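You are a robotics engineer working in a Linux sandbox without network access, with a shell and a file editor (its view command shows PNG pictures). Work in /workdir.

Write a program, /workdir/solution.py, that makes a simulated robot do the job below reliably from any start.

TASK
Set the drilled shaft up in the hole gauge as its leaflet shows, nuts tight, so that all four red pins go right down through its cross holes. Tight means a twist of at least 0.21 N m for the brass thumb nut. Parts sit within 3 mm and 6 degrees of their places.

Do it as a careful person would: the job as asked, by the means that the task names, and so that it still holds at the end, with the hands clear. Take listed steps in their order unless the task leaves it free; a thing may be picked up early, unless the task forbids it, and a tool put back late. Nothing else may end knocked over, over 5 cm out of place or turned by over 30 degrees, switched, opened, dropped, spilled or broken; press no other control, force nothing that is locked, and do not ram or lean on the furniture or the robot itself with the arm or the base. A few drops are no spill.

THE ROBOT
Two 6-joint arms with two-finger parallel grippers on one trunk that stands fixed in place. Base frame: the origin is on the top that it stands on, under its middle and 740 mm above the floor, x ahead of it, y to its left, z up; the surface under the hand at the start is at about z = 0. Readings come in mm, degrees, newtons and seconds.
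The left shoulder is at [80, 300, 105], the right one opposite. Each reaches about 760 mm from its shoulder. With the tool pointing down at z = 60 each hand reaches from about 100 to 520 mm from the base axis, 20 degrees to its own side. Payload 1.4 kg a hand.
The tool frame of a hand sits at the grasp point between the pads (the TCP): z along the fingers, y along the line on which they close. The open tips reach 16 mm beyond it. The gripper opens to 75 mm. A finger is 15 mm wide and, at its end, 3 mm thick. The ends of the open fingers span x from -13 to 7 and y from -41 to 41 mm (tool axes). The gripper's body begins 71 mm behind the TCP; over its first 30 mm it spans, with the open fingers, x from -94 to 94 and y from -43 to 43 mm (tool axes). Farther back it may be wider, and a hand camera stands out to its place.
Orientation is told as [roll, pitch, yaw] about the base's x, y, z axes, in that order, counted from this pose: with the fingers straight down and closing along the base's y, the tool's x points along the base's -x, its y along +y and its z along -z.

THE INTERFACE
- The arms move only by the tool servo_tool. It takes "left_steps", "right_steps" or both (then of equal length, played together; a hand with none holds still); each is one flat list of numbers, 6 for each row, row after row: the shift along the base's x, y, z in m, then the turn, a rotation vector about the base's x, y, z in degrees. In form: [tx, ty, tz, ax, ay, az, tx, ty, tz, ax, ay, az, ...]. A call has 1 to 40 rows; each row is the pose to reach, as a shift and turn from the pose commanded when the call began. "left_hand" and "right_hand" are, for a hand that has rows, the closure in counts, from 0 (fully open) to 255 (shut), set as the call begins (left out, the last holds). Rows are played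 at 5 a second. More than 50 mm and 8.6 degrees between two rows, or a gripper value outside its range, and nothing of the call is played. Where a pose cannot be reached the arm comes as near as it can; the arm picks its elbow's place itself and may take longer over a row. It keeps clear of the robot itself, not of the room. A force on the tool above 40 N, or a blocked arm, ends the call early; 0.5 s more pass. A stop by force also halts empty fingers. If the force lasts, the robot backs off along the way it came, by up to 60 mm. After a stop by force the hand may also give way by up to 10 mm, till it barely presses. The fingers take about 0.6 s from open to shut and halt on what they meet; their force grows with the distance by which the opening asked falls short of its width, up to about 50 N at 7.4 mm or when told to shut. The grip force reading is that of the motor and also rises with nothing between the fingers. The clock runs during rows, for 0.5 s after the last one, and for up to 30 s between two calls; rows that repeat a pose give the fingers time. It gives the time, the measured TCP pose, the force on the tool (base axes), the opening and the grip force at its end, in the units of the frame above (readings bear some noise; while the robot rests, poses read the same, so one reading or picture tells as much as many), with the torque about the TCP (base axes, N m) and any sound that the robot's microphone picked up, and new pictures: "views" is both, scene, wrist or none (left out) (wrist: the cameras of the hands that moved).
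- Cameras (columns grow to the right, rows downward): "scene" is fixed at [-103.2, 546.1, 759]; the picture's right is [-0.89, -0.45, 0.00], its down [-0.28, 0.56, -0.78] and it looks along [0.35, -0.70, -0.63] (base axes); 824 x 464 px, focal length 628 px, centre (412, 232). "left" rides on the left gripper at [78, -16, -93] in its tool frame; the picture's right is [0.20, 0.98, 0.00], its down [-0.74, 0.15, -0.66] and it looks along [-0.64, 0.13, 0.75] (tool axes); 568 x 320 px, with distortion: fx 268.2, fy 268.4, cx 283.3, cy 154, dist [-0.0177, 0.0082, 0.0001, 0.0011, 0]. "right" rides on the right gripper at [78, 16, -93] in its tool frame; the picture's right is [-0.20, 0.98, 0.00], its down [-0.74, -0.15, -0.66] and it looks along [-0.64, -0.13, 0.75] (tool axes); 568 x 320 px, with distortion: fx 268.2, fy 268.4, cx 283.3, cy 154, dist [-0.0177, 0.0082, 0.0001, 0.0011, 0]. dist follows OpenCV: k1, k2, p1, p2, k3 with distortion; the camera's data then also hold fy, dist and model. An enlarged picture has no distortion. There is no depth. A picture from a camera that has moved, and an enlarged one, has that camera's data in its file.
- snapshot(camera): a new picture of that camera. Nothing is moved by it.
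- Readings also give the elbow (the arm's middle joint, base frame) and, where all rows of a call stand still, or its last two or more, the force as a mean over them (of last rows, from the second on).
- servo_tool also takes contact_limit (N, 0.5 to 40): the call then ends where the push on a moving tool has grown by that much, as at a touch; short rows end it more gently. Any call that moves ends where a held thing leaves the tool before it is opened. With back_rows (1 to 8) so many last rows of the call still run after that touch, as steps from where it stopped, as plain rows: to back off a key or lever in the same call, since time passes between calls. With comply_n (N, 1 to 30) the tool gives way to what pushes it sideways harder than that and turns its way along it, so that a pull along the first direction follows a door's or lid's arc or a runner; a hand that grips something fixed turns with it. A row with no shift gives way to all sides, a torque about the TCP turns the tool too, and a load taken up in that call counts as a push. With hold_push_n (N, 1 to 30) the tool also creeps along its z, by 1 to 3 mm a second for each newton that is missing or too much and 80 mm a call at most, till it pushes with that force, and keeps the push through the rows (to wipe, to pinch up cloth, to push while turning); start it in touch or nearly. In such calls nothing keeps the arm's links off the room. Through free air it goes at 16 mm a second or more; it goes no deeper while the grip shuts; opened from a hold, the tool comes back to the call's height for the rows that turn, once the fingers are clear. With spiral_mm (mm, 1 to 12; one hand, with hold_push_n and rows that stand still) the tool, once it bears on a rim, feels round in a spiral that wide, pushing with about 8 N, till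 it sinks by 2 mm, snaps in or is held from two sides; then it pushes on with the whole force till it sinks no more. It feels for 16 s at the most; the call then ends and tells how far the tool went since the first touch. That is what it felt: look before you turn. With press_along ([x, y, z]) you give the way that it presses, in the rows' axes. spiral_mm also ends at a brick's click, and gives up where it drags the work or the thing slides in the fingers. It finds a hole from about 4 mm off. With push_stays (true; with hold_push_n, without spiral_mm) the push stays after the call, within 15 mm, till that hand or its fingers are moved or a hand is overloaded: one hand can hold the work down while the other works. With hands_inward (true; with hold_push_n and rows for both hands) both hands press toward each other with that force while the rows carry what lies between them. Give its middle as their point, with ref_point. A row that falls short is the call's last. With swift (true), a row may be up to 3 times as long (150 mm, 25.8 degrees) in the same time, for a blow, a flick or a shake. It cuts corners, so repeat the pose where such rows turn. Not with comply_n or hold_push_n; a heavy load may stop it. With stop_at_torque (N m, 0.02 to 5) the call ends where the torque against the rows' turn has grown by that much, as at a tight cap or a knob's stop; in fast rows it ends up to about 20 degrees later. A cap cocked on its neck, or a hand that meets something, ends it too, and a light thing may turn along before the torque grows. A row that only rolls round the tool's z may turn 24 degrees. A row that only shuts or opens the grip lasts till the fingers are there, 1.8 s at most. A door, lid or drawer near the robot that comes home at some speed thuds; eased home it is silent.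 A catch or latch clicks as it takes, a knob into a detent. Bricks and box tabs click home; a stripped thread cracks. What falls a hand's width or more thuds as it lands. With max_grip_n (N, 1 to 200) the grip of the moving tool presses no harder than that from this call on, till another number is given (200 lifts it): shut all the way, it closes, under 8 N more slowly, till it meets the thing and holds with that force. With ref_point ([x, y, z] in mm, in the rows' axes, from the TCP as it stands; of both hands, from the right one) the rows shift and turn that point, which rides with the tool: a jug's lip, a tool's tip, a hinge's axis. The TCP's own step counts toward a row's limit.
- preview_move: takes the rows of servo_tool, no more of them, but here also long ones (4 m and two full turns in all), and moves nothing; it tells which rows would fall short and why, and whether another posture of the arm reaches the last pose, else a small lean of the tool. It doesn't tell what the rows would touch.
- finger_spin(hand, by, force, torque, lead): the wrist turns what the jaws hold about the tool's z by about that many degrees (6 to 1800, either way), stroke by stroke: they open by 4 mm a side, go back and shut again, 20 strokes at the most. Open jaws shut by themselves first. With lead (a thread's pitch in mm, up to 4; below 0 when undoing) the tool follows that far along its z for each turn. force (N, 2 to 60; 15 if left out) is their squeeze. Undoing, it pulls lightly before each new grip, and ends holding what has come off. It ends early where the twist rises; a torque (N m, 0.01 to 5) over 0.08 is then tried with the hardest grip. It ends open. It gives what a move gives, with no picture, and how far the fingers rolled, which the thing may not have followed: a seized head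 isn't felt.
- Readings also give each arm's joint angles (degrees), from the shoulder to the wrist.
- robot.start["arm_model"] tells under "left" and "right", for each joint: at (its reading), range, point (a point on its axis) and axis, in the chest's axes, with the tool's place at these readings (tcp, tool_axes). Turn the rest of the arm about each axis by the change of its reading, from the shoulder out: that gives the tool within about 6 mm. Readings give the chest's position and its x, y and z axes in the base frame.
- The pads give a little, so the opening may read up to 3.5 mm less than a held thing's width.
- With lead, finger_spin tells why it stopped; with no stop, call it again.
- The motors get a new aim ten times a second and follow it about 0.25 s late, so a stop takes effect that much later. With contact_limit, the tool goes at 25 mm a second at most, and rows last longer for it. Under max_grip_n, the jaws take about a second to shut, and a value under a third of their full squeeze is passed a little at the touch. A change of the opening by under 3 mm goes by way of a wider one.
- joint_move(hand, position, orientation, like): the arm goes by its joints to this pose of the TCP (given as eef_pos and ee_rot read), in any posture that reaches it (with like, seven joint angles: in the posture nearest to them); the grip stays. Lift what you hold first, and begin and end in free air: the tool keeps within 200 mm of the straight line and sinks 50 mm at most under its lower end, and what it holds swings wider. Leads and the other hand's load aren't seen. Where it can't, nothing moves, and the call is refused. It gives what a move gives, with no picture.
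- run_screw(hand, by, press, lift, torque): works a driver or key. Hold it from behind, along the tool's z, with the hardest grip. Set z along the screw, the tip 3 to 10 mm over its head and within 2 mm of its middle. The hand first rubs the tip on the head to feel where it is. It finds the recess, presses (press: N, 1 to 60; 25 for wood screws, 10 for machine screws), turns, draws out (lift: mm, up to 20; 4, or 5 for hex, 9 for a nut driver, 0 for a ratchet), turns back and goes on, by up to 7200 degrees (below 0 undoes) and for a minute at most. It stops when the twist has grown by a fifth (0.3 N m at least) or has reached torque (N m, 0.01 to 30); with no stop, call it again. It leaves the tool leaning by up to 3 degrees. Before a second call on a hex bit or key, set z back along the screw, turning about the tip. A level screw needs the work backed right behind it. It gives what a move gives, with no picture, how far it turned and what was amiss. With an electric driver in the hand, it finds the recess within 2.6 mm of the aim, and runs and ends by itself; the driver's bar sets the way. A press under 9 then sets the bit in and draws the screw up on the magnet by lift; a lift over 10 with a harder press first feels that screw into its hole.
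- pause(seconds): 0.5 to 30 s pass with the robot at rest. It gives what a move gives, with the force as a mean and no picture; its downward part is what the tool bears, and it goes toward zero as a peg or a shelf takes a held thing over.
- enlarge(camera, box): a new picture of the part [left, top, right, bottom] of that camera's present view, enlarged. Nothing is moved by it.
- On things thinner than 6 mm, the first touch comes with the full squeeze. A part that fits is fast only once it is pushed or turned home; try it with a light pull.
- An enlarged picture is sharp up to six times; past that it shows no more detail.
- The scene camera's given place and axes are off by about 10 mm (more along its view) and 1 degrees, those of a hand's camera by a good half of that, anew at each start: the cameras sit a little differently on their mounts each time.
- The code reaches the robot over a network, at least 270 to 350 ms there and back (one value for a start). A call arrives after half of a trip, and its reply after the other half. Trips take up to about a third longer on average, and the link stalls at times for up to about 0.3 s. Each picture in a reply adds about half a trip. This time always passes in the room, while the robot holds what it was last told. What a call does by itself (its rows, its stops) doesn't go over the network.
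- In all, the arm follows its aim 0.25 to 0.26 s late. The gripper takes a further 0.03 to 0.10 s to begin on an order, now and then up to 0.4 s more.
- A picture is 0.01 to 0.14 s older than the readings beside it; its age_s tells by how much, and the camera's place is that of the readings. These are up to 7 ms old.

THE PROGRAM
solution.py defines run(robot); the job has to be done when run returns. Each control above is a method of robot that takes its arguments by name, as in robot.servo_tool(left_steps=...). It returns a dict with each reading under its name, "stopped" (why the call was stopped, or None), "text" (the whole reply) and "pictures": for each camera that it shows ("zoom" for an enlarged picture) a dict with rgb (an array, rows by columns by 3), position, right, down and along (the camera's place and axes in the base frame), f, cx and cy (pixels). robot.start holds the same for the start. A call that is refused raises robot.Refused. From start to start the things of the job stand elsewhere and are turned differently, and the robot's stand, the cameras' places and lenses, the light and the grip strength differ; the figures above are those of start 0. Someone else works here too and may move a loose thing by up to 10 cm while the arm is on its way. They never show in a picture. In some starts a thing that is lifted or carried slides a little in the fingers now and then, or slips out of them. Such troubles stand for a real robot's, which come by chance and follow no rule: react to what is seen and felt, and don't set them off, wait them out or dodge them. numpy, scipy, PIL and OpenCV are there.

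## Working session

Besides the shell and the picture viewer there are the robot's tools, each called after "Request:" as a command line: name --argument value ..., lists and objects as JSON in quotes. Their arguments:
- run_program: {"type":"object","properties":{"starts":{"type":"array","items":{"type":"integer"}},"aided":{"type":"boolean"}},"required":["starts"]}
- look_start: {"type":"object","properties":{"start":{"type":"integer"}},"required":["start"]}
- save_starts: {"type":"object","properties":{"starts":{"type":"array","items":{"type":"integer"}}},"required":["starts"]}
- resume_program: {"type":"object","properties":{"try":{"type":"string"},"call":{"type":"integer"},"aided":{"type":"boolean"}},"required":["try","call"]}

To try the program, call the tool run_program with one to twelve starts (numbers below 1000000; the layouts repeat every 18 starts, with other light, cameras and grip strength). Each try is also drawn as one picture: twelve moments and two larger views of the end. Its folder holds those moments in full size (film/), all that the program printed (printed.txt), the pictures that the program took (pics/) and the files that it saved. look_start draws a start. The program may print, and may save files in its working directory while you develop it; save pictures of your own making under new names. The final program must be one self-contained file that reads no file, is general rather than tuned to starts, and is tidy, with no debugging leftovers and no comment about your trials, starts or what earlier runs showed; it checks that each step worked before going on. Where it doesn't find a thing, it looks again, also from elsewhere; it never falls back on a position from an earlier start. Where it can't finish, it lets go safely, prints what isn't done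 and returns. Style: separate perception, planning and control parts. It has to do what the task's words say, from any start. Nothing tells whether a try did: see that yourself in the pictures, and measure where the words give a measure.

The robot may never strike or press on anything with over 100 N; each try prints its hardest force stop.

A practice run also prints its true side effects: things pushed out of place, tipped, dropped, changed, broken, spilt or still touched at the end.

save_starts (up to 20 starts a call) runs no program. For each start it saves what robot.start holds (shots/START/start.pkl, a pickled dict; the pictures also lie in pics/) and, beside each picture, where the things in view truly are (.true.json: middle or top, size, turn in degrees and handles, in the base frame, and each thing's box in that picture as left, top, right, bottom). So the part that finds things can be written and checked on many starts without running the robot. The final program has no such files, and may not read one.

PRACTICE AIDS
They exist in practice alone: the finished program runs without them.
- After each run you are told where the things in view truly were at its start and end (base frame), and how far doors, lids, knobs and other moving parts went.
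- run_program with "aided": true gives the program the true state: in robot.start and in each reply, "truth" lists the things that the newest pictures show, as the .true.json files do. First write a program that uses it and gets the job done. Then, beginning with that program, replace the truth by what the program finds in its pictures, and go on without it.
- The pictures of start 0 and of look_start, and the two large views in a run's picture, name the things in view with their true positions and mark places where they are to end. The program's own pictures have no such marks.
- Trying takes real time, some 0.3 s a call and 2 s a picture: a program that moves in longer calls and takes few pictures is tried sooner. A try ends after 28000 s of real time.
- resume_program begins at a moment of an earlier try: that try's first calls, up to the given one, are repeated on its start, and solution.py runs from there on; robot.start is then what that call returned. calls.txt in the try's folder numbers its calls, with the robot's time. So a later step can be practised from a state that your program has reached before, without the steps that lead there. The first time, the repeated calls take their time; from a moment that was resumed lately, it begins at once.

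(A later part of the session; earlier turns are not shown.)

```bash
cd /workdir/dev/src; cat 40_bench.py 50_routes.py
```

```text
# ======================================================================================
# Perception: finding things and keeping track of them
# ======================================================================================

CELL = 2.5          # of the maps on which footprints are sought
ROUND = 30          # footprints shorter than this are taken as discs
FOUND = 0.72        # least share of a shape's edges that a picture must bear out


class View:
    """What a hand's camera shows from one posture: its whole picture and enlarged parts."""

    def __init__(self, picture, model, joints, opening, enlarge):
        self.pictures, self.model, self.joints, self.enlarge = [picture], model, joints, enlarge
        self.fingers, self._free = finger_cover(opening), None

    @property
    def camera(self):
        return self.model.camera(self.joints)

    def zoom(self, points, border):
        """Adds an enlarged picture of points in the room, with a border around them, unless there is one."""
        whole, points = self.pictures[0], carry(inverse(self.camera), points)
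        pixels, border = whole.project(points), border * whole.focal[0] / max(points[:, 2].mean(), 50)
        low, high = (np.clip(corner, 0, whole.size) for corner in (pixels.min(0) - border, pixels.max(0) + border))
        share = max(((high - low) / whole.size).max(), 0.17)
        if share < 0.75 and not any(p.focal[0] * share > 0.7 * whole.focal[0] and p.contains(p.project(points), 8).all()
                                    for p in self.pictures):
            size = (share * whole.size).astype(int)
            corner = np.clip((low + high - size) / 2, 1, whole.size - size - 1).astype(int)
            self.pictures.append(self.enlarge(np.r_[corner, corner + size].tolist()))

    def shows(self, points):
        """The pixels of points in the room, and whether the hand leaves them in sight."""
        whole = self.pictures[0]
        if self._free is None:
            columns, rows = np.meshgrid(*(np.arange(2, size, 4) for size in whole.size))
            ends = carry(self.model.mount, 300 * whole.rays(np.c_[columns.ravel(), rows.ravel()]))
            self._free = ~self.fingers.hides(self.model.mount[:3, 3], ends, 1.5).reshape(rows.shape)
        points = carry(inverse(self.camera), points)
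        pixels = whole.project(points)
        cells = np.clip(pixels / 4, 0, np.array(self._free.shape[::-1]) - 1).astype(int)
        return pixels, whole.contains(pixels, 2) & (points[..., 2] > 30) & self._free[cells[..., 1], cells[..., 0]]

    def fit(self, shape, guess, covariance, covers=(), reaches=(4, 2, 1, 0.5), begin=None):
        """As fit_shape, with all poses in the room; covers lists (shape, pose)."""
        camera = self.camera
        back = inverse(camera)
        covers = [(self.fingers, inverse(self.model.mount), 1.0)] + [(c, back @ place, -0.4) for c, place in covers]
        fit = fit_shape(shape, back @ guess, covariance, self.pictures, covers, reaches,
                        None if begin is None else back @ begin)
        fit.pose = camera @ fit.pose
        return fit


def level_spread(place, shift, height, tilt, yaw):
    """Covariance of a thing's pose from its deviations along and about the room's axes."""
    return spread((shift, shift, height), (tilt, tilt, yaw), pose(rotation=place[:3, :3].T))


def level_grid(low, high, step, level):
    x, y = np.mgrid[low[0]:high[0]:step, low[1]:high[1]:step]
    return np.dstack([x, y, np.full(x.shape, float(level))])


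def footprint_masks(footprint, yaw):
    """The inside of a footprint, and a band around it."""
    length, width = footprint
    reach = int((np.hypot(length, width) + 18) / CELL)
    x, y = np.tensordot(rot_z(-yaw)[:2, :2], CELL * np.mgrid[-reach:reach + 1, -reach:reach + 1], 1)
    gap = np.hypot(x, y) - length if length < ROUND else np.maximum(np.abs(x) - length, np.abs(y) - width)
    masks = ramp(-gap, 0, width / 2), (gap > 2) & (gap < 9 + min(width, 20) / 3)
    return [(mask / mask.sum()).astype(np.float32) for mask in masks]


def footprints(view, lie, area, most):
    """Where in an area (low and high corner) a lie's tint fills its footprint: (merit, frame), best first."""
    (length, width), (low, high) = lie.footprint, np.asarray(area, float)
    grid = level_grid(low - length, high + length, CELL, lie.level)
    pixels, shown = view.shows(grid)
    grid = grid[..., :2]
    if not shown.any():
        return []
    tint = lie.tint(cv2.blur(view.pictures[0].rgb, (3, 3))).astype(np.float32)
    tint = cv2.remap(tint, pixels.astype(np.float32), None, cv2.INTER_LINEAR)
    maps = np.dstack([tint * shown, shown]).astype(np.float32)
    yaws = [0] if length < ROUND else np.arange(0, 90 if length == width else 180, np.clip(40 * width / length, 3, 10))
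    merits = []
    for yaw in yaws:
        inside, around = (cv2.filter2D(maps, -1, mask, borderType=cv2.BORDER_CONSTANT)
                          for mask in footprint_masks(lie.footprint, yaw))
        merits.append((inside[..., 0] / (inside[..., 1] + 0.05) - around[..., 0] / (around[..., 1] + 0.05))
                      * ramp(inside[..., 1], 0.15, 0.7))
    merit = np.max(merits, axis=0) * np.all((grid >= low) & (grid <= high), axis=2)
    found = []
    while len(found) < most and merit.max() > 0.25:
        cell = np.unravel_index(merit.argmax(), merit.shape)
        frame = pose((*grid[cell], 0), rot_z(yaws[int(np.argmax([m[cell] for m in merits]))]))
        found.append((float(merit[cell]), frame))
        x, y = np.moveaxis((grid - grid[cell]) @ frame[:2, :2], -1, 0)
        merit[(np.abs(x) < length + 5) & (np.abs(y) < width + 5)] = 0
    return found


class Thing:
    """A thing with its pose; distance tells from how far it was last measured."""

    def __init__(self, kind, place, distance=np.inf):
        self.kind, self.pose, self.distance = kind, place, distance

    @property
    def middle(self):
        return carry(self.pose, self.kind.middle)

    @property
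    def corners(self):
        return carry(self.pose, self.kind.shape.corners)

    @property
    def boxes(self):
        return [upright_box(*box, self.pose) for box in self.kind.boxes]


def find_base(view, area):
    """The best fit of the gauge's base in a view, or None."""
    fits = [view.fit(BASE.shape, frame, level_spread(frame, 15, 15, 5, 5), (), (20, 10, 5, 2.5, 1.5))
            for _, frame in footprints(view, BASE.lies[0], area, 2)]
    return max((fit for fit in fits if fit.score > 0.6 and fit.seen > 0.5), key=lambda fit: fit.support, default=None)


def sight_base(view, frame):
    """The fit of the base in a view, where it is known to be about at frame; or None."""
    fit = view.fit(BASE.shape, frame, spread(8, 3), (), (12, 6, 3, 1.5, 1))
    if fit.score < 0.75:
        fit = find_base(view, (frame[:2, 3] - 70, frame[:2, 3] + 70))
        if fit and fit.pose[:3, 0] @ frame[:3, 0] < 0:
            fit.pose = fit.pose @ pose(rotation=rot_z(180))
    return fit if fit and fit.score > 0.68 and fit.seen > 0.4 else None


class Bench:
    """What is known of the gauge, of the parts that sit in it and of those that lie around."""

    def __init__(self, frame):
        self.frame = frame
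        self.gauge, self.loose, self.seated, self.held = BASE.shape, [], {}, None
        self.rest, self.hints = [], []
        self.strayed, self.upset = set(), set()     # kinds that have been lost, and that may have toppled
        x, y = frame[:2, 3]
        self.area = np.array([(50, y - 430), (x + 180, y + 290)])
        self.cells = level_grid(*self.area, 20, 10)
        self.unseen = np.ones(self.cells.shape[:2])

    @property
    def things(self):
        return [Thing(BASE, self.frame)] + self.loose + list(self.seated.values())

    def missing(self, kind):
        return kind.count - sum(thing.kind is kind for thing in self.things + [self.held] if thing)

    def mark(self, seat, thing):
        """Notes what sits in a seat (None: nothing), so that it helps to fix the gauge in pictures."""
        self.seated = {name: old for name, old in self.seated.items() if name != seat.name}
        if thing:
            self.seated[seat.name] = thing
        self.gauge = Shape()
        self.gauge.join(BASE.shape, pose())
        for filled in SEATS:
            if filled.name in self.seated:
                self.gauge.join(filled.kind.shape, filled.pose)

    def covers(self, view, target, size, without=None):
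        """The known things that may stand between the camera and a ball around a point."""
        eye = view.camera[:3, 3]

        def near(thing):
            share = np.clip((thing.middle - eye) @ (target - eye) / norm(target - eye) ** 2, 0, 1)
            return norm(eye + share * (target - eye) - thing.middle) < thing.kind.size + size

        return [(thing.kind.shape, thing.pose) for thing in self.things if thing is not without and near(thing)]

    def measure(self, view, thing, covariance, reaches, begin=None):
        covers = self.covers(view, thing.middle, thing.kind.size, thing)
        return view.fit(thing.kind.shape, thing.pose, covariance, covers, reaches, begin)

    def confirm(self, view, thing):
        """Measures a loose thing anew; gives whether it is there, or None if the view cannot tell."""
        distance = norm(thing.middle - view.camera[:3, 3])
        if distance > 400 or not view.shows(thing.middle)[1]:
            return None
        covariance = level_spread(thing.pose, 4, 1.5, 2, 8)
        if thing.kind is SHAFT:
            covariance[3, 3] = 15 ** 2
        fit = self.measure(view, thing, covariance, (5, 3, 1.5, 0.8))
        trace('confirm', thing.kind, view, fit, distance)  #DEV
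        if fit.seen > 0.3 and fit.score > FOUND - 0.1:
            if distance < thing.distance + 20:
                thing.pose, thing.distance = fit.pose, distance
            return True
        return False if fit.seen > 0.6 and fit.score < 0.4 else None

    def taken(self, point, kind):
        """Whether a point lies in or close to a known thing, other than what a kind is kept in."""
        boxes = [box for thing in self.things if (thing.kind, kind) != (HOLDER, PIN) for box in thing.boxes]
        return Obstacles(boxes + self.rest * (kind is not SHAFT)).clearance(np.r_[point, 0][None], -99) < 5

    def identify(self, view, kind, lie, frame):
        """The best fit among the poses that share a footprint."""
        things = [Thing(kind, frame @ place) for place in lie.poses]
        view.zoom(np.vstack([thing.corners for thing in things]), 5)
        spreads = [level_spread(thing.pose, 5, 2, 2, 10) for thing in things]
        rough = [self.measure(view, thing, covariance, (6, 3, 1.5)) for thing, covariance in zip(things, spreads)]
        best = int(np.argmax([fit.support for fit in rough]))
        return self.measure(view, things[best], spreads[best], (2, 1, 0.6), rough[best].pose)

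    def discover(self, view, kind, area):
        """Adds the things of a kind that a view shows well, and notes where it hints at others."""
        eye, fits, sights = view.camera[:3, 3], [], []
        for lie in kind.lies:
            if lie.fallen and kind not in self.upset:
                continue
            for merit, frame in footprints(view, lie, area, kind.count + 1):
                heart = frame[:3, 3] + lie.level * Z
                if self.taken(heart, kind):
                    continue
                outline = heart + 0.8 * np.array([(1, 0), (-1, 0), (0, 1), (0, -1)]) * lie.footprint @ frame[:3, :2].T
                if norm(heart - eye) < 400 and merit > 0.35 and view.shows(outline)[1].all():
                    fits.append(self.identify(view, kind, lie, frame))
                    trace('cand', kind, view, fits[-1], merit)  #DEV
                    merit *= fits[-1].score
                self.hints.append((merit, kind, heart))
        for fit in sorted(fits, key=lambda fit: -fit.score):
            heart = carry(fit.pose, kind.heart)
            sight, distance = unit(heart - eye), norm(heart - eye)
            if (fit.score > FOUND and fit.seen > (0.45 if kind is PIN else 0.7) and self.missing(kind)
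                    and all(norm(sight - other) * distance > 9 for other in sights)):
                sights.append(sight)
                self.loose.append(Thing(kind, fit.pose, distance))
                if kind is SHAFT and heart[2] > 14:
                    level = pose((*heart[:2], 21), rot_z(heading(fit.pose[:3, 0])))
                    self.rest = [upright_box(*box, level) for box in SHAFT_REST]

    def review(self, view):
        """Checks the loose things in a view and looks in it for those that are missing."""
        for thing in list(self.loose):
            if self.confirm(view, thing) is False:
                self.lose(thing, thing.middle)
        for kind in LOOSE_KINDS:
            if self.missing(kind):
                self.discover(view, kind, self.area + [(-30, -100), (0, 100)] if kind in self.strayed else self.area)
        shown = view.shows(self.cells)[1]
        self.unseen *= np.where(shown, 0.1 + 0.9 * ramp(np.linalg.norm(self.cells - view.camera[:3, 3], axis=-1), 300, 480), 1)

    def lose(self, thing, point):
        """Gives up what is known of a thing, which is likely to be near a point."""
        self.loose = [other for other in self.loose if other is not thing]
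        self.strayed.add(thing.kind)
        self.unseen = 0.2 * self.unseen + np.exp(-(np.linalg.norm(self.cells[..., :2] - point[:2], axis=-1) / 110) ** 2)
        self.hints = []


# ======================================================================================
# Planning: free space, routes and viewpoints
# ======================================================================================

MARGIN = 3.0        # kept from the ends of the joints' ranges
HUB = np.array([-5.0, 100, 70, 90, 0])      # the arm drawn in and high, whatever the first joint's angle
PARK = np.r_[-35, HUB]
FREE_SPOTS = [(0, -0.22, 1), (0.5, -0.25, 1), (-0.5, -0.25, 1)]     # lines of sight past the fingers


class Obstacles:
    """The table and boxes with rounded upright edges, each given as (pose, half sizes, radius)."""

    def __init__(self, boxes):
        backs = np.array([inverse(box[0]) for box in boxes])
        self.turns, self.shifts = backs[:, :3, :3].transpose(0, 2, 1), backs[:, None, :3, 3]
        self.radii = np.array([[box[2]] for box in boxes], float)
        self.cores = np.array([[box[1]] for box in boxes], float) - self.radii[..., None] * (1, 1, 0)

    def _distances(self, points, chosen=slice(None)):
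        gaps = np.abs(points @ self.turns[chosen] + self.shifts[chosen]) - self.cores[chosen]
        x, y, z = gaps[..., 0], gaps[..., 1], gaps[..., 2]
        flat = np.hypot(np.maximum(x, 0), np.maximum(y, 0)) + np.minimum(np.maximum(x, y), 0) - self.radii[chosen]
        return np.hypot(np.maximum(flat, 0), np.maximum(z, 0)) + np.minimum(np.maximum(flat, z), 0)

    def clearance(self, spheres, table=0.0):
        """The least gap to the spheres, with the table taken as lying at that height."""
        least = (spheres[:, 2] - spheres[:, 3]).min() - table
        middle = spheres[:, :3].mean(0)
        size = (np.linalg.norm(spheres[:, :3] - middle, axis=1) + spheres[:, 3]).max()
        near = self._distances(middle[None])[:, 0] - size < min(least, 40)
        if near.any():
            least = min(least, (self._distances(spheres[:, :3], near) - spheres[:, 3]).min())
        return float(min(least, 40))


def upright_box(low, high, radius=0.0, frame=np.eye(4)):
    low, high = np.array(low, float), np.array(high, float)
    return frame @ pose((low + high) / 2), (high - low) / 2, radius


def upright_cylinder(x, y, radius, low, high):
    return upright_box((x - radius, y - radius, low), (x + radius, y + radius, high), radius)


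ROBOT_BOXES = [upright_cylinder(60, y, 50, 0, 200) for y in (-300, 300)] + [upright_cylinder(0, 0, 58, 0, 160),
                                                                            upright_cylinder(-30, 0, 45, 160, 400)]
UNKNOWN_LAYER = upright_box((60, -900, 0), (480, 900, 60))


def room_boxes(frame):
    """What is kept clear of around the gauge: the leaflets behind it and the other kit to its left."""
    return ROBOT_BOXES + [upright_box((-900, 0, 0), (300, 30, 330), 0, frame @ pose(186 * Y, rot_x(-25))),
                          upright_box((-900, -130, 0), (-294, 130, 40), 0, frame),
                          upright_box((-340, 75, 0), (-302, 115, 100), 0, frame),
                          upright_box((-900, -130, 0), (-400, 130, 145), 0, frame)]


def obstacles_of(bench, without=None):
    """The known things; as long as some are missing, also a layer in which they may stand."""
    boxes = room_boxes(bench.frame) + bench.rest + [box for thing in bench.things if thing is not without for box in thing.boxes]
    if any(bench.missing(kind) for kind in LOOSE_KINDS):
        boxes.append(UNKNOWN_LAYER)
    return Obstacles(boxes)


def leaning(model, tool):
    """Motor angles for a tool pose, leant outward about the TCP as far as the arm's reach asks."""
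    axis = unit(np.cross(tool[:3, 3] - model.foot, Z))
    for lean in range(0, 60, 3):
        joints = model.joints(pose(tool[:3, 3], turn(lean * axis) @ tool[:3, :3]), MARGIN - 1)
        if joints is not None:
            return joints
    return None


def straight(model, start, goal, step=10.0):
    """Motor angles along the straight way between two tool poses; None if it leaves the reach."""
    count = 1 + int(norm(goal[:3, 3] - start[:3, 3]) / step)
    postures = [leaning(model, blend(start, goal, (i + 1) / count)) for i in range(count)]
    return None if any(joints is None for joints in postures) else postures


def arch(model, start, goal, obstacles, carried):
    """The room to spare, and legs of motor angles that go up, across and down no higher than need be."""
    ends = [model.tool(joints) for joints in (start, goal)]
    rooms = [obstacles.clearance(model.spheres(joints, carried)) for joints in (start, goal)]

    def spare_room(joints):
        place = model.tool(joints)[:3, 3]
        wanted = min(25, *(room + 0.25 * norm(place - end[:3, 3]) for room, end in zip(rooms, ends)))
        return obstacles.clearance(model.spheres(joints, carried)) - wanted + 2

    best, most = [], -np.inf
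    for height in (0, 70, 100, 130, 160, 200, 250, 300):
        climbs = [straight(model, end, shifted(end, (height - end[2, 3]) * Z), 20) if height > end[2, 3] + 5 else []
                  for end in ends]
        if any(climb is None for climb in climbs):
            continue
        up, down = [start] + climbs[0], climbs[1][::-1] + [goal]
        across = list(np.linspace(up[-1], down[0], 2 + int(np.abs((up[-1] - down[0]) * (3, 3, 3, 2, 2, 1)).max() / 9)))
        spare = min(map(spare_room, up[1:] + across + down[:-1]))
        if spare > most:
            best, most = [leg for leg in (up, across, down) if len(leg) > 1], spare
        if spare >= 0:
            break
    return most, best


def route(model, start, goal, obstacles, carried):
    """Legs of motor angles to a goal, by way of a drawn-in posture if need be; None if there is no room."""
    ways = [arch(model, start, goal, obstacles, carried)]
    for share in (0.5, 0, 1):
        if max(spare for spare, _ in ways) > -6:
            break
        hub = np.r_[start[0] + share * (goal[0] - start[0]), HUB]
        (first, there), (second, on) = (arch(model, a, b, obstacles, carried) for a, b in ((start, hub), (hub, goal)))
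        ways.append((min(first, second), there + on))
    spare, legs = max(ways, key=lambda way: way[0])
    trace('route', spare, len(ways))  #DEV
    return legs if spare > -20 else None


def viewpoints(model, target, distance, spot=FREE_SPOTS[0]):
    """Motor angles, with the line of sight, that bring a point to a spot of the picture."""
    azimuth = rot_z(heading(target - model.foot))
    for pitch, lean, yaw in itertools.product(range(-60, 31, 15), range(-45, 46, 15), range(-120, 121, 30)):
        rotation = azimuth @ rot_y(pitch) @ rot_x(lean) @ rot_z(yaw) @ DOWN
        sight = rotation @ model.mount[:3, :3] @ unit(spot)
        if sight[2] < -0.55:
            joints = model.joints(pose(target - distance * sight - rotation @ model.mount[:3, 3], rotation), MARGIN + 2)
            if joints is not None:
                yield joints, sight


def best_viewpoint(model, target, distance, obstacles, start, shunned=()):
    """A steep view of a point that is soon reached, along another line than the shunned ones."""
    def cost(candidate):
        joints, sight = candidate
        return (angle_between(sight, -Z) + 0.08 * np.abs(joints - start).sum()
                + 2 * sum(max(0, 35 - angle_between(sight, other)) for other in shunned))

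    hand = hand_spheres(OPEN)
    for further, spot in itertools.product((0, -40, 40, -80, 100), FREE_SPOTS):
        for joints, sight in sorted(viewpoints(model, np.asarray(target, float), distance + further, spot), key=cost):
            if obstacles.clearance(model.spheres(joints, hand)) > 20:
                return joints, sight
    return None, None


def varied_viewpoints(model, target, obstacles, start, count):
    """Postures as unlike each other as may be that all show a point, in a short order."""
    hand = hand_spheres(OPEN)
    free = np.array([joints for distance in (210, 290) for joints, _ in viewpoints(model, target, distance)
                     if abs(joints[4] - 90) < 40 and obstacles.clearance(model.spheres(joints, hand)) > 20])
    if len(free) < count:
        return list(free)
    scaled = free * (2, 1, 1, 1, 1.3, 0.6)
    picked = [int(np.abs(free - start).sum(1).argmin())]
    while len(picked) < count:
        picked.append(int(np.linalg.norm(scaled[:, None] - scaled[picked], axis=2).min(1).argmax()))
    tour = [start]
    while picked:
        picked.sort(key=lambda i: -np.abs(free[i] - tour[-1]).max())
        tour.append(free[picked.pop()])
    return tour[1:]


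def next_look(bench, aimed, foot):
    """The point to look at next for what is missing; aimed lists the points looked at so far."""
    def fresh(points):
        return 0.4 ** sum(np.linalg.norm((points - point)[..., :2], axis=-1) < 35 for point in aimed)

    def handy(points):
        return np.where(np.linalg.norm((points - foot)[..., :2], axis=-1) < 400, 1, 0.5)

    worth = cv2.GaussianBlur(bench.unseen, (0, 0), 3.5, borderType=cv2.BORDER_CONSTANT) * fresh(bench.cells) * handy(bench.cells)
    choices = [(worth.max(), bench.cells.reshape(-1, 3)[worth.argmax()])]
    choices += [(merit * fresh(point) * handy(point), point) for merit, kind, point in bench.hints
                if bench.missing(kind) and not bench.taken(point, kind)]
    return max(choices, key=lambda choice: choice[0])[1]
```

```bash
cd /workdir/dev/src; cat 55_plan.py 60_control.py
```

```text
# ======================================================================================
# Planning: which hand takes which part by which grip
# ======================================================================================

STAND_OFF = 45.0        # the hand comes and goes along its fingers from this far
HOVER = 5.0             # gap under a part while it is lined up with its seat
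RELAY_COST = 45.0

# A way to hold a part at one place: its awkwardness, the part's pose and how wide the fingers may open.
Hold = namedtuple("Hold", "cost pose opening")
# One carry of a thing; seat is None where it is only set down to be gripped anew.
Move = namedtuple("Move", "cost side thing grip take put seat")


def rate_hold(model, kind, place, grip, obstacles, rise):
    """The Hold of a part at a place, from which it can go straight up by rise; None if there is none."""
    tool = place @ grip.tool
    if tool[2, 2] > -0.3 or abs(tool[2, 1]) > 0.72:
        return None
    postures = [model.joints(frame, MARGIN) for frame in (tool, shifted(tool, rise * Z))]
    if any(joints is None for joints in postures):
        return None
    way = [postures[0]] + [leaning(model, tool @ pose(-back * Z)) for back in (12, 26, STAND_OFF)]
    if any(joints is None for joints in way):
        return None
    strain = (0.25 * angle_between(tool[:3, 2], -Z) + 30 * abs(tool[2, 1]) + 0.1 * abs(postures[0][5])
              + 0.15 * abs(postures[0][4] - 90) + max(0, 15 - min(map(joint_margin, postures))))
    holds, floor = [], min(0, carry(place, kind.shape.corners)[:, 2].min())
    for gap in (10, 6, 3.5):
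        hand = hand_spheres(grip.width + 2 * gap)
        room = min(obstacles.clearance(model.spheres(joints, hand), -12) for joints in way)
        if room > 1 and model.spheres(way[0], hand)[:, 2].min() > floor - 1:
            holds.append(Hold(strain + 1.5 * (10 - gap) + 3 * max(0, 8 - room), place, grip.width + 2 * gap))
        if room > 8:
            break
    return min(holds, key=lambda hold: hold.cost, default=None)


def holds_at(models, kind, places, obstacles, rise, keys=None):
    """The best Hold at any of some places, for each (side, number of a grip) that has one."""
    best = {}
    for side, number in itertools.product(models, range(len(kind.grips))) if keys is None else keys:
        holds = [rate_hold(models[side], kind, place @ twin, kind.grips[number], obstacles, rise)
                 for place in places for twin in kind.twins]
        if any(holds):
            best[side, number] = min(filter(None, holds), key=lambda hold: hold.cost)
    return best


def seat_holds(models, bench, seat):
    """The Holds in which a part can be brought into a seat."""
    grips, place = seat.kind.grips, bench.frame @ seat.pose
    keys = [(side, number) for side in models for number, grip in enumerate(grips)
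            if seat.kind is not NUT or grip.tool[2, 2] < -0.999]
    obstacles, holds = obstacles_of(bench), {}
    for short in (8, 4, 0) if seat.kind is PIN else (0,):
        found = holds_at(models, seat.kind, [shifted(place, short * Z)], obstacles, seat.entry + HOVER - short, keys)
        for key, hold in found.items():
            if key not in holds or hold.cost + 2 * short < holds[key].cost:
                holds[key] = hold._replace(cost=hold.cost + 2 * short)
    return holds


def lift_height(thing):
    """How far a thing must go straight up to be free of what it stands in."""
    return 36 if thing.kind is PIN and thing.pose[2, 2] > 0.9 else 12


def best_move(thing, takes, puts, seat):
    moves = [Move(takes[key].cost + puts[key].cost + thing.kind.grips[key[1]].cost, key[0], thing,
                  thing.kind.grips[key[1]], takes[key], puts[key], seat) for key in takes if key in puts]
    return min(moves, key=lambda move: move.cost, default=None)


def free_spots(bench, thing, feet):
    """Points of the table with room for a thing, well within reach of some arms' feet; the best first."""
    obstacles = obstacles_of(bench, thing)
    points = level_grid(*bench.area, 25, 5).reshape(-1, 3)
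    radius = min(thing.kind.size, 40)
    costs = np.array([max(abs(norm((point - foot)[:2]) - 280) for foot in feet) + 0.1 * norm(point - thing.middle)
                      - 4 * obstacles.clearance(np.r_[point, radius + 15][None], -99) for point in points])
    spots = []
    for point in points[np.argsort(costs)]:
        if all(norm(point - spot) > 60 for spot in spots) and obstacles.clearance(np.r_[point, radius][None], -99) > 8:
            spots.append(point * (1, 1, 0))
    return spots


def table_poses(kind, spot):
    """The ways in which a part can be left on the table at a spot."""
    if kind is VEE:
        return [pose(spot) @ place for lie in kind.lies[:3] for place in lie.poses]
    if kind is PIN:
        return [pose(spot) @ place for place in kind.lies[1].poses]
    if kind is NUT:
        return [pose(spot)]
    return [pose(spot + (5 * Z if kind is SHAFT else 0), rot_z(yaw)) for yaw in range(0, 180, 30)]


def plan_relay(models, bench, thing, takes, puts):
    """The first of two moves that bring a thing to its seat by way of the table, with the cost of both."""
    obstacles, relays = obstacles_of(bench, thing), []
    sides = {min(holds, key=lambda key: holds[key].cost)[0] for holds in (takes, puts)}
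    for tried, spot in enumerate(free_spots(bench, thing, [models[side].foot for side in sides])[:10]):
        if relays and tried >= 3:
            break
        for place in table_poses(thing.kind, spot):
            if obstacles.clearance(np.c_[carry(place, thing.kind.spheres[:, :3]), thing.kind.spheres[:, 3]], -99) < 8:
                continue
            first = best_move(thing, takes, holds_at(models, thing.kind, [place], obstacles, 12, takes), None)
            second = first and best_move(thing, holds_at(models, thing.kind, [place], obstacles, 12, puts), puts, None)
            if second:
                relays.append(first._replace(cost=first.cost + second.cost + RELAY_COST))
    return min(relays, key=lambda move: move.cost, default=None)


def stroke_range(model, tool_at, yaw):
    """The highest and the lowest yaw to which a hand can be rolled, from a yaw at which it is."""
    ends = []
    for step in (5, -5):
        end = yaw
        while all(model.joints(tool_at(end + step, height), MARGIN + 4) is not None for height in (-4, 16)):
            end += step
        ends.append(end)
    return ends


def plan_move(models, bench, seat, things):
    """The best next move toward filling a seat with one of some things; None if there is none."""
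    puts = seat_holds(models, bench, seat)
    takes = [holds_at(models, thing.kind, [thing.pose], obstacles_of(bench, thing), lift_height(thing)) for thing in things]
    moves = [best_move(thing, holds, puts, seat) for thing, holds in zip(things, takes)]
    if puts and not any(move and move.cost < 110 for move in moves):
        moves += [plan_relay(models, bench, thing, holds, puts) for thing, holds in zip(things, takes) if holds]
    return min(filter(None, moves), key=lambda move: move.cost, default=None)


# ======================================================================================
# Control: one arm
# ======================================================================================

# The angle by which friction lets each joint rest off its command; the signs keep the TCP quiet.
SLACK = np.array([0.35, 0.7, -0.8, 0.5, 0.55, 0.4])
GRIP_FORCE = 40


class Trouble(Exception):
    """A step did not go as planned."""


class Stopped(Trouble):
    """The robot ended a move early."""


class Arm:
    """Moves one arm by motor angles, and shakes its joints free of friction where it must be exact."""

    def __init__(self, robot, side):
        self.robot, self.side, self.model = robot, side, ArmModel(side)
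        self.cast = Picture(robot.start["pictures"][side]).colour_cast()
        self._take(robot.start)
        self.command = self.read
        self.load = None        # pose of the held thing in the tool's frame

    def _take(self, reply):
        self.reply = reply
        angles = Rotation.from_euler("xyz", reply[self.side + "_ee_rot"], degrees=True)
        self.read = pose(reply[self.side + "_eef_pos"], angles.as_matrix() @ DOWN)
        self.joints = np.array(reply[self.side + "_joint angles"], float)[[0, 1, 3, 4, 5, 6]]
        exact = solve_joints(self.side, self.read)
        if exact is not None and np.abs(exact - self.joints).max() < 0.3:
            self.joints = exact
        self.opening = reply[self.side + "_gripper_width"]

    @property
    def tool(self):
        return self.model.tool(self.joints)

    @property
    def aim(self):
        """The commanded motor angles."""
        joints = solve_joints(self.side, self.command)
        return self.joints if joints is None else joints

    def reach(self, tool):
        joints = leaning(self.model, tool)
        if joints is None:
            raise Trouble("the %s arm cannot reach %s" % (self.side, tool[:3, 3].round()))
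        return joints

    def play(self, postures, opening=None, look=False, **options):
        """Plays one row for each posture."""
        if opening is not None:
            options[self.side + "_hand"] = int(np.clip(round((75.2 - opening) / 0.2955), 0, 255))
        for first in range(0, len(postures), 40):
            tools = [tool_pose(self.side, joints) for joints in postures[first:first + 40]]
            rows = [np.r_[(tool[:3, 3] - self.command[:3, 3]) / 1000, turn_vector(tool[:3, :3] @ self.command[:3, :3].T)]
                    for tool in tools]
            if look and first + 40 >= len(postures):
                options["views"] = "wrist"
            self._take(self.robot.servo_tool(**{self.side + "_steps": np.ravel(rows).tolist()}, **options))
            self.command = self.read if self.reply["stopped"] else tools[-1]
            trace('play', self, len(rows), options)  #DEV
            if self.reply["stopped"]:
                raise Stopped("the %s arm was %s" % (self.side, self.reply["stopped"]))

    def timed(self, leg, pace):
        """Postures along a leg, at most pace mm apart, that begin and end gently."""
        dense = np.vstack([np.linspace(a, b, 4)[:-1] for a, b in zip(leg, leg[1:])] + [leg[-1]])
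        tools = [tool_pose(self.side, joints) for joints in dense]
        moves = [as_move(inverse(a) @ b) for a, b in zip(tools, tools[1:])]
        effort = np.r_[0, np.cumsum([max(norm(m[:3]) / pace, norm(m[3:]) / 7.5) + 1e-6 for m in moves])]
        count = int(1.3 * effort[-1]) + 1
        shares = np.arange(1, count + 1) / count
        eased = effort[-1] * (shares - 0.3 * np.sin(2 * np.pi * shares) / (2 * np.pi))
        return list(np.column_stack([np.interp(eased, effort, column) for column in dense.T]))

    def follow(self, legs, pace=40, **options):
        legs = [[self.aim] + list(legs[0])] + list(legs[1:])
        postures = [joints for leg in legs for joints in self.timed(leg, pace)]
        self.play(postures + postures[-1:] * (2 if options.get("look") else 0), **options)

    def glide(self, tool, pace=2.0, strength=1.3, fade=4, **options):
        """Goes straight to a tool pose, pace mm a row, with a shaking that then fades."""
        start = self.model.tool(self.aim)
        change = as_move(inverse(start) @ tool)
        count = 1 + int(max(norm(change[:3]) / pace, norm(change[3:]) / 2))
        postures = [self.reach(blend(start, tool, (i + 1) / count)) for i in range(count)]
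        strengths = np.r_[[strength] * count, np.linspace(strength, 0.8, fade), 0]
        postures += postures[-1:] * (fade + 1)
        signs = (-1) ** np.arange(len(postures))[::-1]
        self.play(list(postures + np.outer(signs * strengths, SLACK)), **options)

    def settle(self, tool, pace=4.0, **options):
        """Comes to rest exactly at a tool pose in free air, and takes what is left over into account."""
        self.glide(tool, pace, 2.2, 9, **options)
        self.command = blend(self.command, self.read, 0.8)

    def grip(self, opening):
        self.play([self.aim] * 3, opening=opening, max_grip_n=GRIP_FORCE)

    def view(self):
        """What the hand's camera shows now."""
        def enlarge(box):
            return Picture(self.robot.enlarge(camera=self.side, box=box)["pictures"]["zoom"], self.cast)

        pictures = self.reply.get("pictures") or {}
        if self.side not in pictures:
            pictures = self.robot.snapshot(camera=self.side)["pictures"]
        return View(Picture(pictures[self.side], self.cast), self.model, self.joints, self.opening, enlarge)
```

```bash
cd /workdir/dev/src; cat 70_job.py; cd ..; cat harness.py; cat sol.sh lg.sh ed.py build.py
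```

```text
# ======================================================================================
# Control: the job
# ======================================================================================

NUT_TORQUE = 0.35       # N m
PITCH = 1.25
TURN_STEP = 7.5


class Job:
    """Finds the gauge and its parts, and fills the seats one after the other."""

    def __init__(self, robot):
        self.arms = {side: Arm(robot, side) for side in SIDE}
        self.models = {}        # of the arms that have been calibrated
        self.active = None      # the arm that is not parked
        self.bench = None

    # ---- Getting about

    def obstacles(self):
        return obstacles_of(self.bench) if self.bench else Obstacles(ROBOT_BOXES + [UNKNOWN_LAYER])

    def travel(self, arm, joints, **options):
        """Takes an arm to a posture over all that is known, with the other arm out of the way."""
        if self.active not in (None, arm):
            self.park()
        self.active = arm
        carried = hand_spheres(round(max(arm.opening, options.get("opening", 0))))
        if arm.load is not None:
            spheres = self.bench.held.kind.spheres
            carried = np.vstack([carried, np.c_[carry(arm.load, spheres[:, :3]), spheres[:, 3]]])
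        legs = route(arm.model, arm.aim, joints, self.obstacles(), carried)
        if legs is None:
            raise Trouble("the %s arm finds no free way" % arm.side)
        arm.follow(legs, 40 if arm.load is None else 25, **options)

    def park(self):
        if self.active:
            self.travel(self.active, PARK)
            self.active = None

    def look_at(self, arm, target, distance, shunned=()):
        """A view of a point and its line of sight; None for both if the arm has no way to see it."""
        joints, sight = best_viewpoint(arm.model, target, distance, self.obstacles(), arm.aim, shunned)
        if joints is None:
            return None, None
        self.travel(arm, joints, opening=OPEN, look=True)
        return arm.view(), sight

    # ---- Getting to know the arms and the bench

    def prepare(self):
        for arm in self.arms.values():
            arm.follow([straight(arm.model, arm.tool, shifted(arm.tool, (-25, 0, 90)))])
            self.travel(arm, PARK, look=True)
            arm.cast = arm.cast * arm.view().pictures[0].colour_cast()
            self.active = None
        self.locate_gauge(self.arms["right"])
        for side in ("right", "left"):
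            if side == "right" or norm(self.bench.frame[:3, 3] - self.arms[side].model.foot) < 520:
                self.calibrate(self.arms[side])

    def locate_gauge(self, arm):
        for x, y in [(x, y) for x in (260, 330, 200) for y in (-150, -350, 30, -500)]:
            view, _ = self.look_at(arm, np.array([x, y, 0.0]), 300)
            fit = view and find_base(view, ((100, -650), (430, 250)))
            if fit:
                yaw = heading(fit.pose[:3, 0]) % 180 - 180
                self.bench = Bench(pose((*fit.pose[:2, 3], 0), rot_z(yaw)))
                return
        raise Trouble("the gauge's base was not found")

    def calibrate(self, arm):
        """Fits an arm's model to views of the base from unlike postures; the first arm also fixes the base."""
        model, frame, views = arm.model, self.bench.frame, []

        def refit():
            fits = [(view, sight_base(view, frame)) for view in views]
            sightings = [(view.joints, inverse(view.camera) @ fit.pose) for view, fit in fits if fit]
            trace('calib', arm.side, len(views), len(sightings))  #DEV
            return len(sightings), model.calibrate(frame, sightings, not self.models) if sightings else (frame, np.inf)

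        for count in (4, 7, 8, 9):
            for joints in varied_viewpoints(model, frame[:3, 3] + 15 * Z, self.obstacles(), arm.aim, count):
                self.travel(arm, joints, opening=OPEN, look=True)
                views.append(arm.view())
            model.find_mount(mean_picture([view.pictures[0] for view in views]))
            seen, (frame, misfit) = refit()
            trace('calibrated', model, frame, seen, misfit)  #DEV
            if seen >= 8 and misfit < 1.2:
                break
        if seen < 5 or misfit > 2:
            raise Trouble("the %s arm's pictures of the base do not agree" % arm.side)
        if not self.models:
            self.bench = Bench(frame)
        self.models[arm.side] = model

    def search(self):
        """Looks about until all parts are accounted for, or nothing more turns up."""
        bench, aimed, sights = self.bench, [], []
        for count in range(30):
            if not any(bench.missing(kind) for kind in LOOSE_KINDS):
                return
            if count == 12:
                bench.upset.update(LOOSE_KINDS)
            target = next_look(bench, aimed, (self.active or self.arms["right"]).model.foot)
            shunned = [sight for point, sight in zip(aimed, sights) if sight is not None and norm(point - target) < 70]
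            side = min(self.models, key=lambda side: norm(target - self.models[side].foot)
                       - 80 * (self.arms[side] is self.active))
            view, sight = self.look_at(self.arms[side], target, 200 if shunned else 260, shunned)
            aimed.append(target)
            sights.append(sight)
            if view:
                bench.review(view)
            trace('search', side, target, view, bench)  #DEV

    # ---- Picking up and putting down

    def pick(self, move):
        """Takes hold of a thing and lifts it free; gives False if it is no longer where it was seen."""
        arm, thing, grip, bench = self.arms[move.side], move.thing, move.grip, self.bench
        thing.pose = move.take.pose
        self.travel(arm, arm.reach(thing.pose @ grip.tool @ pose(-STAND_OFF * Z)), opening=move.take.opening, look=True)
        view = arm.view()
        view.zoom(thing.corners, 10)
        thing.distance = np.inf
        if not bench.confirm(view, thing):
            bench.lose(thing, thing.middle)
            return False
        if norm(thing.pose[:3, 3] - move.take.pose[:3, 3]) > 8:
            return False
        arm.settle(thing.pose @ grip.tool @ pose(-24 * Z), 6)
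        for _ in range(3):
            arm.glide(thing.pose @ grip.tool, 3, 1.6, 6, look=True)
            view = arm.view()
            view.zoom(thing.corners, 5)
            fit = bench.measure(view, thing, level_spread(thing.pose, 1.5, 1, 1, 2), (3, 1.5, 0.8, 0.5))
            if fit.score > 0.5:
                thing.pose = fit.pose
            miss = (inverse(arm.tool) @ thing.pose @ grip.tool)[:3, 3]
            trace('at grip', thing.kind, view, fit, miss)  #DEV
            if np.all(np.abs(miss) < (2, 1.5, 1.5)):
                break
        arm.grip(0)
        trace('gripped', arm.opening, grip.width)  #DEV
        if not -4 < arm.opening - grip.width < 2:
            arm.grip(move.take.opening)
            raise Trouble("the fingers did not close on the %s" % thing.kind.name)
        bench.loose.remove(thing)
        bench.held, arm.load = thing, inverse(grip.tool) @ pose(grip.tool[:3, :3] @ (miss * (1, 0, 1)))
        arm.glide(shifted(arm.model.tool(arm.aim), (lift_height(thing) + 8) * Z), 4, look=True)
        self.measure_load(arm, arm.view(), (1.5, 0.7, 1.5), (1.5, 3, 1.5))
        return True

    def measure_load(self, arm, view, shift, angle):
        """Measures how the held thing sits in the hand, from a guess with these deviations (tool axes)."""
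        thing = self.bench.held
        thing.pose = arm.tool @ arm.load
        view.zoom(carry(thing.pose, np.clip(thing.kind.shape.corners, -45, 45)), 8)
        covariance = spread(shift, angle, inverse(arm.load) @ pose(8 * Z))
        fit = view.fit(thing.kind.shape, thing.pose, covariance, (), (3, 1.5, 0.8, 0.5))
        trace('load', thing.kind, view, fit, as_move(inverse(arm.tool) @ fit.pose @ inverse(arm.load)))  #DEV
        if fit.score < 0.45:
            raise Trouble("the %s is not seen in the hand" % thing.kind.name)
        thing.pose, arm.load = fit.pose, inverse(arm.tool) @ fit.pose

    def let_go(self, arm, opening):
        """Opens the fingers without strain on what they hold, and draws the hand back."""
        thing = self.bench.held
        arm.glide(arm.tool, 2, 1.2, 5)
        thing.pose, thing.distance = arm.tool @ arm.load, np.inf
        arm.grip(opening)
        self.bench.held = arm.load = None
        self.bench.loose.append(thing)
        arm.glide(arm.model.tool(arm.aim) @ pose(-STAND_OFF * Z), 6, 1.0, 1, look=True)
        return thing

    def set_down(self, move):
        arm = self.arms[move.side]
        tool = move.put.pose @ inverse(arm.load)
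        self.travel(arm, arm.reach(shifted(tool, 15 * Z)))
        arm.settle(shifted(tool, 7 * Z))
        arm.glide(shifted(tool, -2 * Z), 1.5)
        thing = self.let_go(arm, move.put.opening)
        self.bench.confirm(arm.view(), thing)

    # ---- Fitting parts into the gauge

    def sight_gauge(self, view, frame):
        """The gauge's pose as the arm sees it from here."""
        bench = self.bench
        covers = [(thing.kind.shape, thing.pose) for thing in bench.loose + [bench.held]
                  if thing and norm(thing.middle - frame[:3, 3]) < 200]
        fit = view.fit(bench.gauge, frame, spread(2.5, 0.8), covers, (4, 2, 1, 0.6))
        trace('gauge', bench.gauge, view, fit, as_move(inverse(frame) @ fit.pose))  #DEV
        if fit.score < 0.45:
            raise Trouble("the gauge is not seen clearly")
        return fit.pose

    def insert(self, move):
        """Lines the held part up over its seat and lowers it, by what the pictures show of both."""
        arm, seat, frame = self.arms[move.side], move.seat, self.bench.frame
        goal = inverse(frame) @ move.put.pose
        short = goal[2, 3] - seat.pose[2, 3]

        def tool_at(height):
            return frame @ shifted(goal, (height - short) * Z) @ inverse(arm.load)

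        def sight():
            view = arm.view()
            self.measure_load(arm, view, 1.0, 1.5)
            seen = self.sight_gauge(view, frame)
            misses = carry(inverse(seen) @ self.bench.held.pose, seat.feelers) - carry(goal, seat.feelers)
            trace('sight', seat, misses + short * Z, inverse(seen) @ arm.model.tool(arm.aim) @ arm.load, arm)  #DEV
            return seen, float(np.linalg.norm(misses[:, :2], axis=1).max()), float(misses[:, 2].mean()) + short

        self.travel(arm, arm.reach(tool_at(seat.entry + HOVER + 8)), look=True)
        frame, _, _ = sight()
        for attempt in range(6):
            arm.settle(tool_at(seat.entry + HOVER), look=True)
            frame, aside, height = sight()
            if aside < 0.5 + 0.1 * attempt:
                break
        floor = seat.entry - 3 if seat.kind is NUT else short
        aimed, press = height, 1.5 if seat.kind is NUT else 3
        while aimed > floor - press or (height > floor + 1.3 and aimed > floor - 8):
            if aimed < height - 9:
                break
            aimed = max(aimed - 10, min(floor - press, aimed - 2.5))
            arm.glide(tool_at(aimed), 1.5, look=True)
            frame, aside, height = sight()
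        if seat.kind is NUT:
            return self.tighten(arm, seat, frame)
        if height > floor + 2:
            arm.glide(tool_at(seat.entry + HOVER + 8), 3)
            raise Trouble("the %s stuck %.1f mm above its seat" % (seat.name, height))
        self.let_go(arm, move.put.opening)

    def tighten(self, arm, seat, frame):
        """Turns a nut that is held on its stud down, stroke by stroke, until it resists."""
        nut, grip = self.bench.held, inverse(arm.load)
        axis = frame @ seat.pose
        height = (inverse(axis) @ nut.pose)[2, 3]
        grip = pose(grip[2, 3] * Z, DOWN)

        def tool_at(yaw, height):
            return axis @ pose(height * Z, rot_z(yaw)) @ grip

        yaw = heading((inverse(axis) @ arm.tool)[:3, 0]) - 180
        first, last = stroke_range(arm.model, tool_at, yaw)
        for stroke in range(30):
            yaws = np.arange(yaw, last, -TURN_STEP)[1:]
            rows = [arm.reach(tool_at(angle, height - 1.5 - PITCH * (yaw - angle) / 360)) for angle in yaws]
            try:
                arm.play(rows, stop_at_torque=NUT_TORQUE)
                resisted = False
            except Stopped:
                resisted = True
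            now = (inverse(axis) @ arm.tool @ inverse(grip))
            trace('turned', yaw, last, heading(now[:3, 0]), now[:3, 3], arm.aim - arm.joints, arm.reply[arm.side + '_moment'], arm.reply[arm.side + '_ft_force'], arm.opening)  #DEV
            yaw = yaw + (heading(now[:3, 0]) - yaw + 270) % 360 - 270
            height = now[2, 3]
            if resisted and height < 2:
                break
            arm.grip(48)
            arm.play([arm.reach(tool_at(angle, height + 1)) for angle in np.linspace(yaw, first, 2 + int((first - yaw) / 16))[1:]], swift=True)
            arm.glide(tool_at(first, height), 2, 1.8, 4, look=True)
            view = arm.view()
            view.zoom(carry(axis @ pose(height * Z), NUT.shape.corners), 8)
            guess = axis @ pose(height * Z)
            fit = view.fit(NUT.shape, guess, spread((1, 1, 2), 2), (), (3, 1.5, 0.8))
            frame = self.sight_gauge(view, frame)
            axis = frame @ seat.pose
            trace('at grip', NUT, view, fit, np.r_[as_move(inverse(axis) @ fit.pose), (inverse(arm.tool) @ fit.pose)[:3, 3]])  #DEV
            height, yaw = (inverse(axis) @ fit.pose)[2, 3], first
            arm.grip(0)
        arm.load = inverse(arm.tool) @ axis
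        self.let_go(arm, 48)

    def check_seat(self, arm, seat, thing):
        """Measures a part against its seat, and marks it as seated if it is; gives whether it is."""
        view = arm.view()
        view.zoom(carry(thing.pose, np.clip(thing.kind.shape.corners, -45, 45)), 10)
        frame = self.sight_gauge(view, self.bench.frame)
        guess = min((frame @ seat.pose @ twin for twin in seat.kind.twins),
                    key=lambda place: norm(as_move(inverse(place) @ thing.pose)[3:]))
        fit = view.fit(seat.kind.shape, guess, level_spread(guess, 0.7, 3, 2, 2), [(self.bench.gauge, frame)])
        misses = carry(fit.pose, seat.feelers) - carry(guess, seat.feelers)
        trace('check', seat.kind, view, fit, misses @ frame[:3, :3])  #DEV
        if fit.score < 0.6 or np.any(np.abs(misses) > (1.4, 1.4, 2.4)):
            return False
        thing.pose = self.bench.frame @ seat.pose
        self.bench.loose.remove(thing)
        self.bench.mark(seat, thing)
        return True

    def fill(self, seat):
        for _ in range(6):
            self.search()
            things = [thing for thing in self.bench.loose if thing.kind is seat.kind]
            move = plan_move(self.models, self.bench, seat, things)
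            trace('move', seat, move)  #DEV
            if move is None:
                raise Trouble("no way to bring in the %s" % seat.name)
            if not self.pick(move):
                continue
            if move.seat is None:
                self.set_down(move)
                continue
            self.insert(move)
            if self.check_seat(self.arms[move.side], seat, move.thing):
                return
            raise Trouble("not seated")


def run(robot):
    job = Job(robot)
    trace('job', job)  #DEV
    job.prepare()
    for seat in SEATS:
        job.fill(seat)
    job.park()
"""dev harness: runs lib with tracing into log.txt and overlay jpgs"""
from dbg import *
import sys,lib,os,time,traceback,copy
class Log:
    def __init__(s,robot): s.f=open('log.txt','a');s.n=0;s.plays=[];s.job=None;s.robot=robot;s.clock=0;s.t0=time.time();os.makedirs('ov',exist_ok=True)
    def w(s,*a): print('%4.0f'%s.clock,*a,file=s.f,flush=True)
    def pic(s,tag,view,items):
        s.n+=1;back=inverse(view.camera);it=[(sh,back@T) for sh,T in items];cv=[(view.fingers,inverse(view.model.mount),0)]
        ps=[view.pictures[0]]
        if len(view.pictures)>1 and items:
            c=carry(it[0][1],it[0][0].corners.mean(0));ps.append(min(view.pictures[:0:-1],key=lambda p:norm(p.project(c)-p.size/2)))
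        ims=[draw(p,it,1,cv) for p in ps];h=max(i.shape[0] for i in ims)
        cv2.imwrite('ov/%03d.jpg'%s.n,np.hstack([np.pad(i,((0,h-i.shape[0]),(0,0),(0,0))) for i in ims])[...,::-1],[1,92]);return '#%d'%s.n
    def __call__(s,tag,*a):
        r1=lambda x:np.round(np.asarray(x,float),1).tolist()
        if tag=='job': s.job=a[0]
        elif tag=='play':
            arm=a[0];s.clock=arm.reply['clock'];s.plays.append((s.clock,arm.side,a[1],sys._getframe(3).f_code.co_name,sys._getframe(4).f_code.co_name,arm.aim,arm.joints,arm.load is not None))
            if arm.reply['stopped']: s.w('STOP',arm.side,arm.reply['stopped'],arm.opening,r1(arm.tool[:3,3]))
        elif tag=='spin':
            arm=a[0];s.clock=arm.reply['clock'];s.w('spin',a[1],'|',arm.reply['stopped'],'|',[l for l in arm.reply['text'].split('\n') if not l.startswith(('left_','right_','chest','clock'))],r1(arm.tool[:3,3]),arm.joints.round(),arm.opening)
        elif tag in('cand','confirm','at grip','load','check','gauge'):
            k,view,fit,x=a;sh=k if tag=='gauge' else k.shape
            p=s.pic(tag,view,[(sh,fit.pose)]) if tag!='confirm' or len(view.pictures)>1 or fit.score<.6 else ''
            s.w('   ',tag,getattr(k,'name',''),'s%.2f v%.2f'%(fit.score,fit.seen),r1(fit.pose[:3,3]) if tag in('cand','confirm') else '',r1(x) if tag!='cand' else round(x,2),p)
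        elif tag=='sight':
            seat,m,cmd,arm=a;s.w('  sight',seat.name,r1(m),'cmd',r1(cmd[:3,3]-seat.pose[:3,3]),'F',arm.reply[arm.side+'_ft_force'],'w',arm.opening)
        elif tag=='search':
            side,t,view,b=a;s.w('search',side,r1(t),{k.name:b.missing(k) for k in LOOSE_KINDS if b.missing(k)},s.pic(tag,view,[(t.kind.shape,t.pose) for t in b.loose]) if view else None)
        elif tag=='move':
            seat,m=a
            try:
                j=copy.copy(s.job.__dict__);j['arms']={h:{k:v for k,v in x.__dict__.items() if k not in('robot','reply')} for h,x in s.job.arms.items()};j['active']=s.job.active and s.job.active.side
                P=pickle.Pickler(open('state_%d.pkl'%s.calls,'wb'));K=(BASE,)+LOOSE_KINDS;P.persistent_id=lambda o:K.index(o) if isinstance(o,Kind) else None;P.dump(j)
            except Exception as e: s.w('nopickle',e)
            tl=lambda h:angle_between((h.pose@m.grip.tool)[:3,2],-Z)
            s.w('MOVE call',s.calls,'real %.0f'%(time.time()-s.t0),seat.name,m and '%s c%.0f from %s tilt %.0f>%.0f open %.0f>%.0f w%.0f %s'%(m.side,m.cost,m.thing.pose[:3,3].round(),tl(m.take),tl(m.put),m.take.opening,m.put.opening,m.grip.width,'' if m.seat else 'relay %s'%m.put.pose[:3,3].round()))
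        elif tag=='calibrated': m,f,n,mis=a;s.w('calibrated',m.side,n,'%.2f'%mis,'frame',r1(f[:3,3]),'%.1f'%heading(f[:3,0]),'off',r1(m.offsets),'mount',r1(as_move(inverse(MOUNTS[m.side])@m.mount)))
        elif tag=='route':
            if a[0]<-6 or a[1]>1: s.w('   route',round(a[0]),a[1])
        else: s.w(tag,*[r1(x) if isinstance(x,np.ndarray) else x for x in a])
class Counter:
    def __init__(s,robot,log): s._r=robot;s._l=log;log.calls=0
    def __getattr__(s,k):
        v=getattr(s._r,k)
        if k in('start','Refused'): return v
        def f(**kw): s._l.calls+=1;return v(**kw)
        return f
def load_state(f):
    U=pickle.Unpickler(open(f,'rb'));U.persistent_load=lambda i:((BASE,)+LOOSE_KINDS)[i];return U.load()
def run(robot,body=None):
    log=Log(robot);lib.TRACE.append(log)
    try: (body or lib.run)(Counter(robot,log))
    except Exception as e: log.w('EXC',traceback.format_exc()[-900:]);print('EXC',repr(e))
    pickle.dump(log.plays,open('plays.pkl','wb'))
    log.w('END real %.0f cpu %.0f'%(time.time()-log.t0,time.process_time()))
    if log.job and log.job.bench: print('seated',len(log.job.bench.seated),'clock',log.clock)
def restore(robot,f):
    class R:
        start=None
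        def __getattr__(s,k): return getattr(robot,k)
    r=R();r.start=robot.pause(seconds=.5);st=load_state(f);job=Job.__new__(Job);arms={}
    for h,d in st['arms'].items():
        a=Arm.__new__(Arm);a.__dict__.update(d);a.robot=robot;a._take(r.start);arms[h]=a
    job.__dict__.update(st);job.arms=arms;job.active=arms.get(st['active']);trace('job',job);return job
def resume(f,then=None):
    def body(robot):
        job=restore(robot,f);robot._l.calls+=int(f.split('_')[-1][:-4])
        if then: return then(job)
        if hasattr(job,'assemble'): return job.assemble()
        for seat in SEATS:
            if seat.name not in job.bench.seated: job.fill(seat)
        job.park()
    return lambda robot: run(robot,body)
#!/bin/bash
cd /workdir/dev; python3 build.py
if [ -z "$1" ]; then L="from harness import run"; else L="import harness; run=harness.resume('/workdir/runs/$1/state_$2.pkl')"; fi
printf "import sys\nsys.path.insert(0,'/workdir/dev')\n$L\n" > /workdir/solution.py
cd /workdir; python3 -c "import solution"
#!/bin/bash
# usage: lg.sh run start [pattern]
grep -E "${3:-MOVE|sight|check|spin|STOP|EXC|Trouble|Error|END|route|gripped}" /workdir/runs/$1_start$2/log.txt | cut -c1-${W:-190}
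import glob
def sub(old,new,count=1):
    hits=[f for f in glob.glob('/workdir/dev/src/*.py') if old in open(f).read()]
    assert len(hits)==1,(hits,old)
    s=open(hits[0]).read();assert count==0 or s.count(old)==count,(s.count(old),old)
    open(hits[0],'w').write(s.replace(old,new))
def between(a,b,new):
    hits=[f for f in glob.glob('/workdir/dev/src/*.py') if a in open(f).read()]
    assert len(hits)==1,(hits,a)
    s=open(hits[0]).read();assert s.count(a)==1,a;i=s.index(a);j=s.index(b,i+len(a)) if b else len(s)
    open(hits[0],'w').write(s[:i]+new+s[j:])
import glob,sys,re
src=''.join(open(f).read() for f in sorted(glob.glob('/workdir/dev/src/*.py'))).rstrip()+'\n'
open('/workdir/dev/lib.py','w').write(src)
final=''.join(l for l in src.splitlines(True) if '#DEV' not in l)
open('/workdir/dev/final.py','w').write(final)
```

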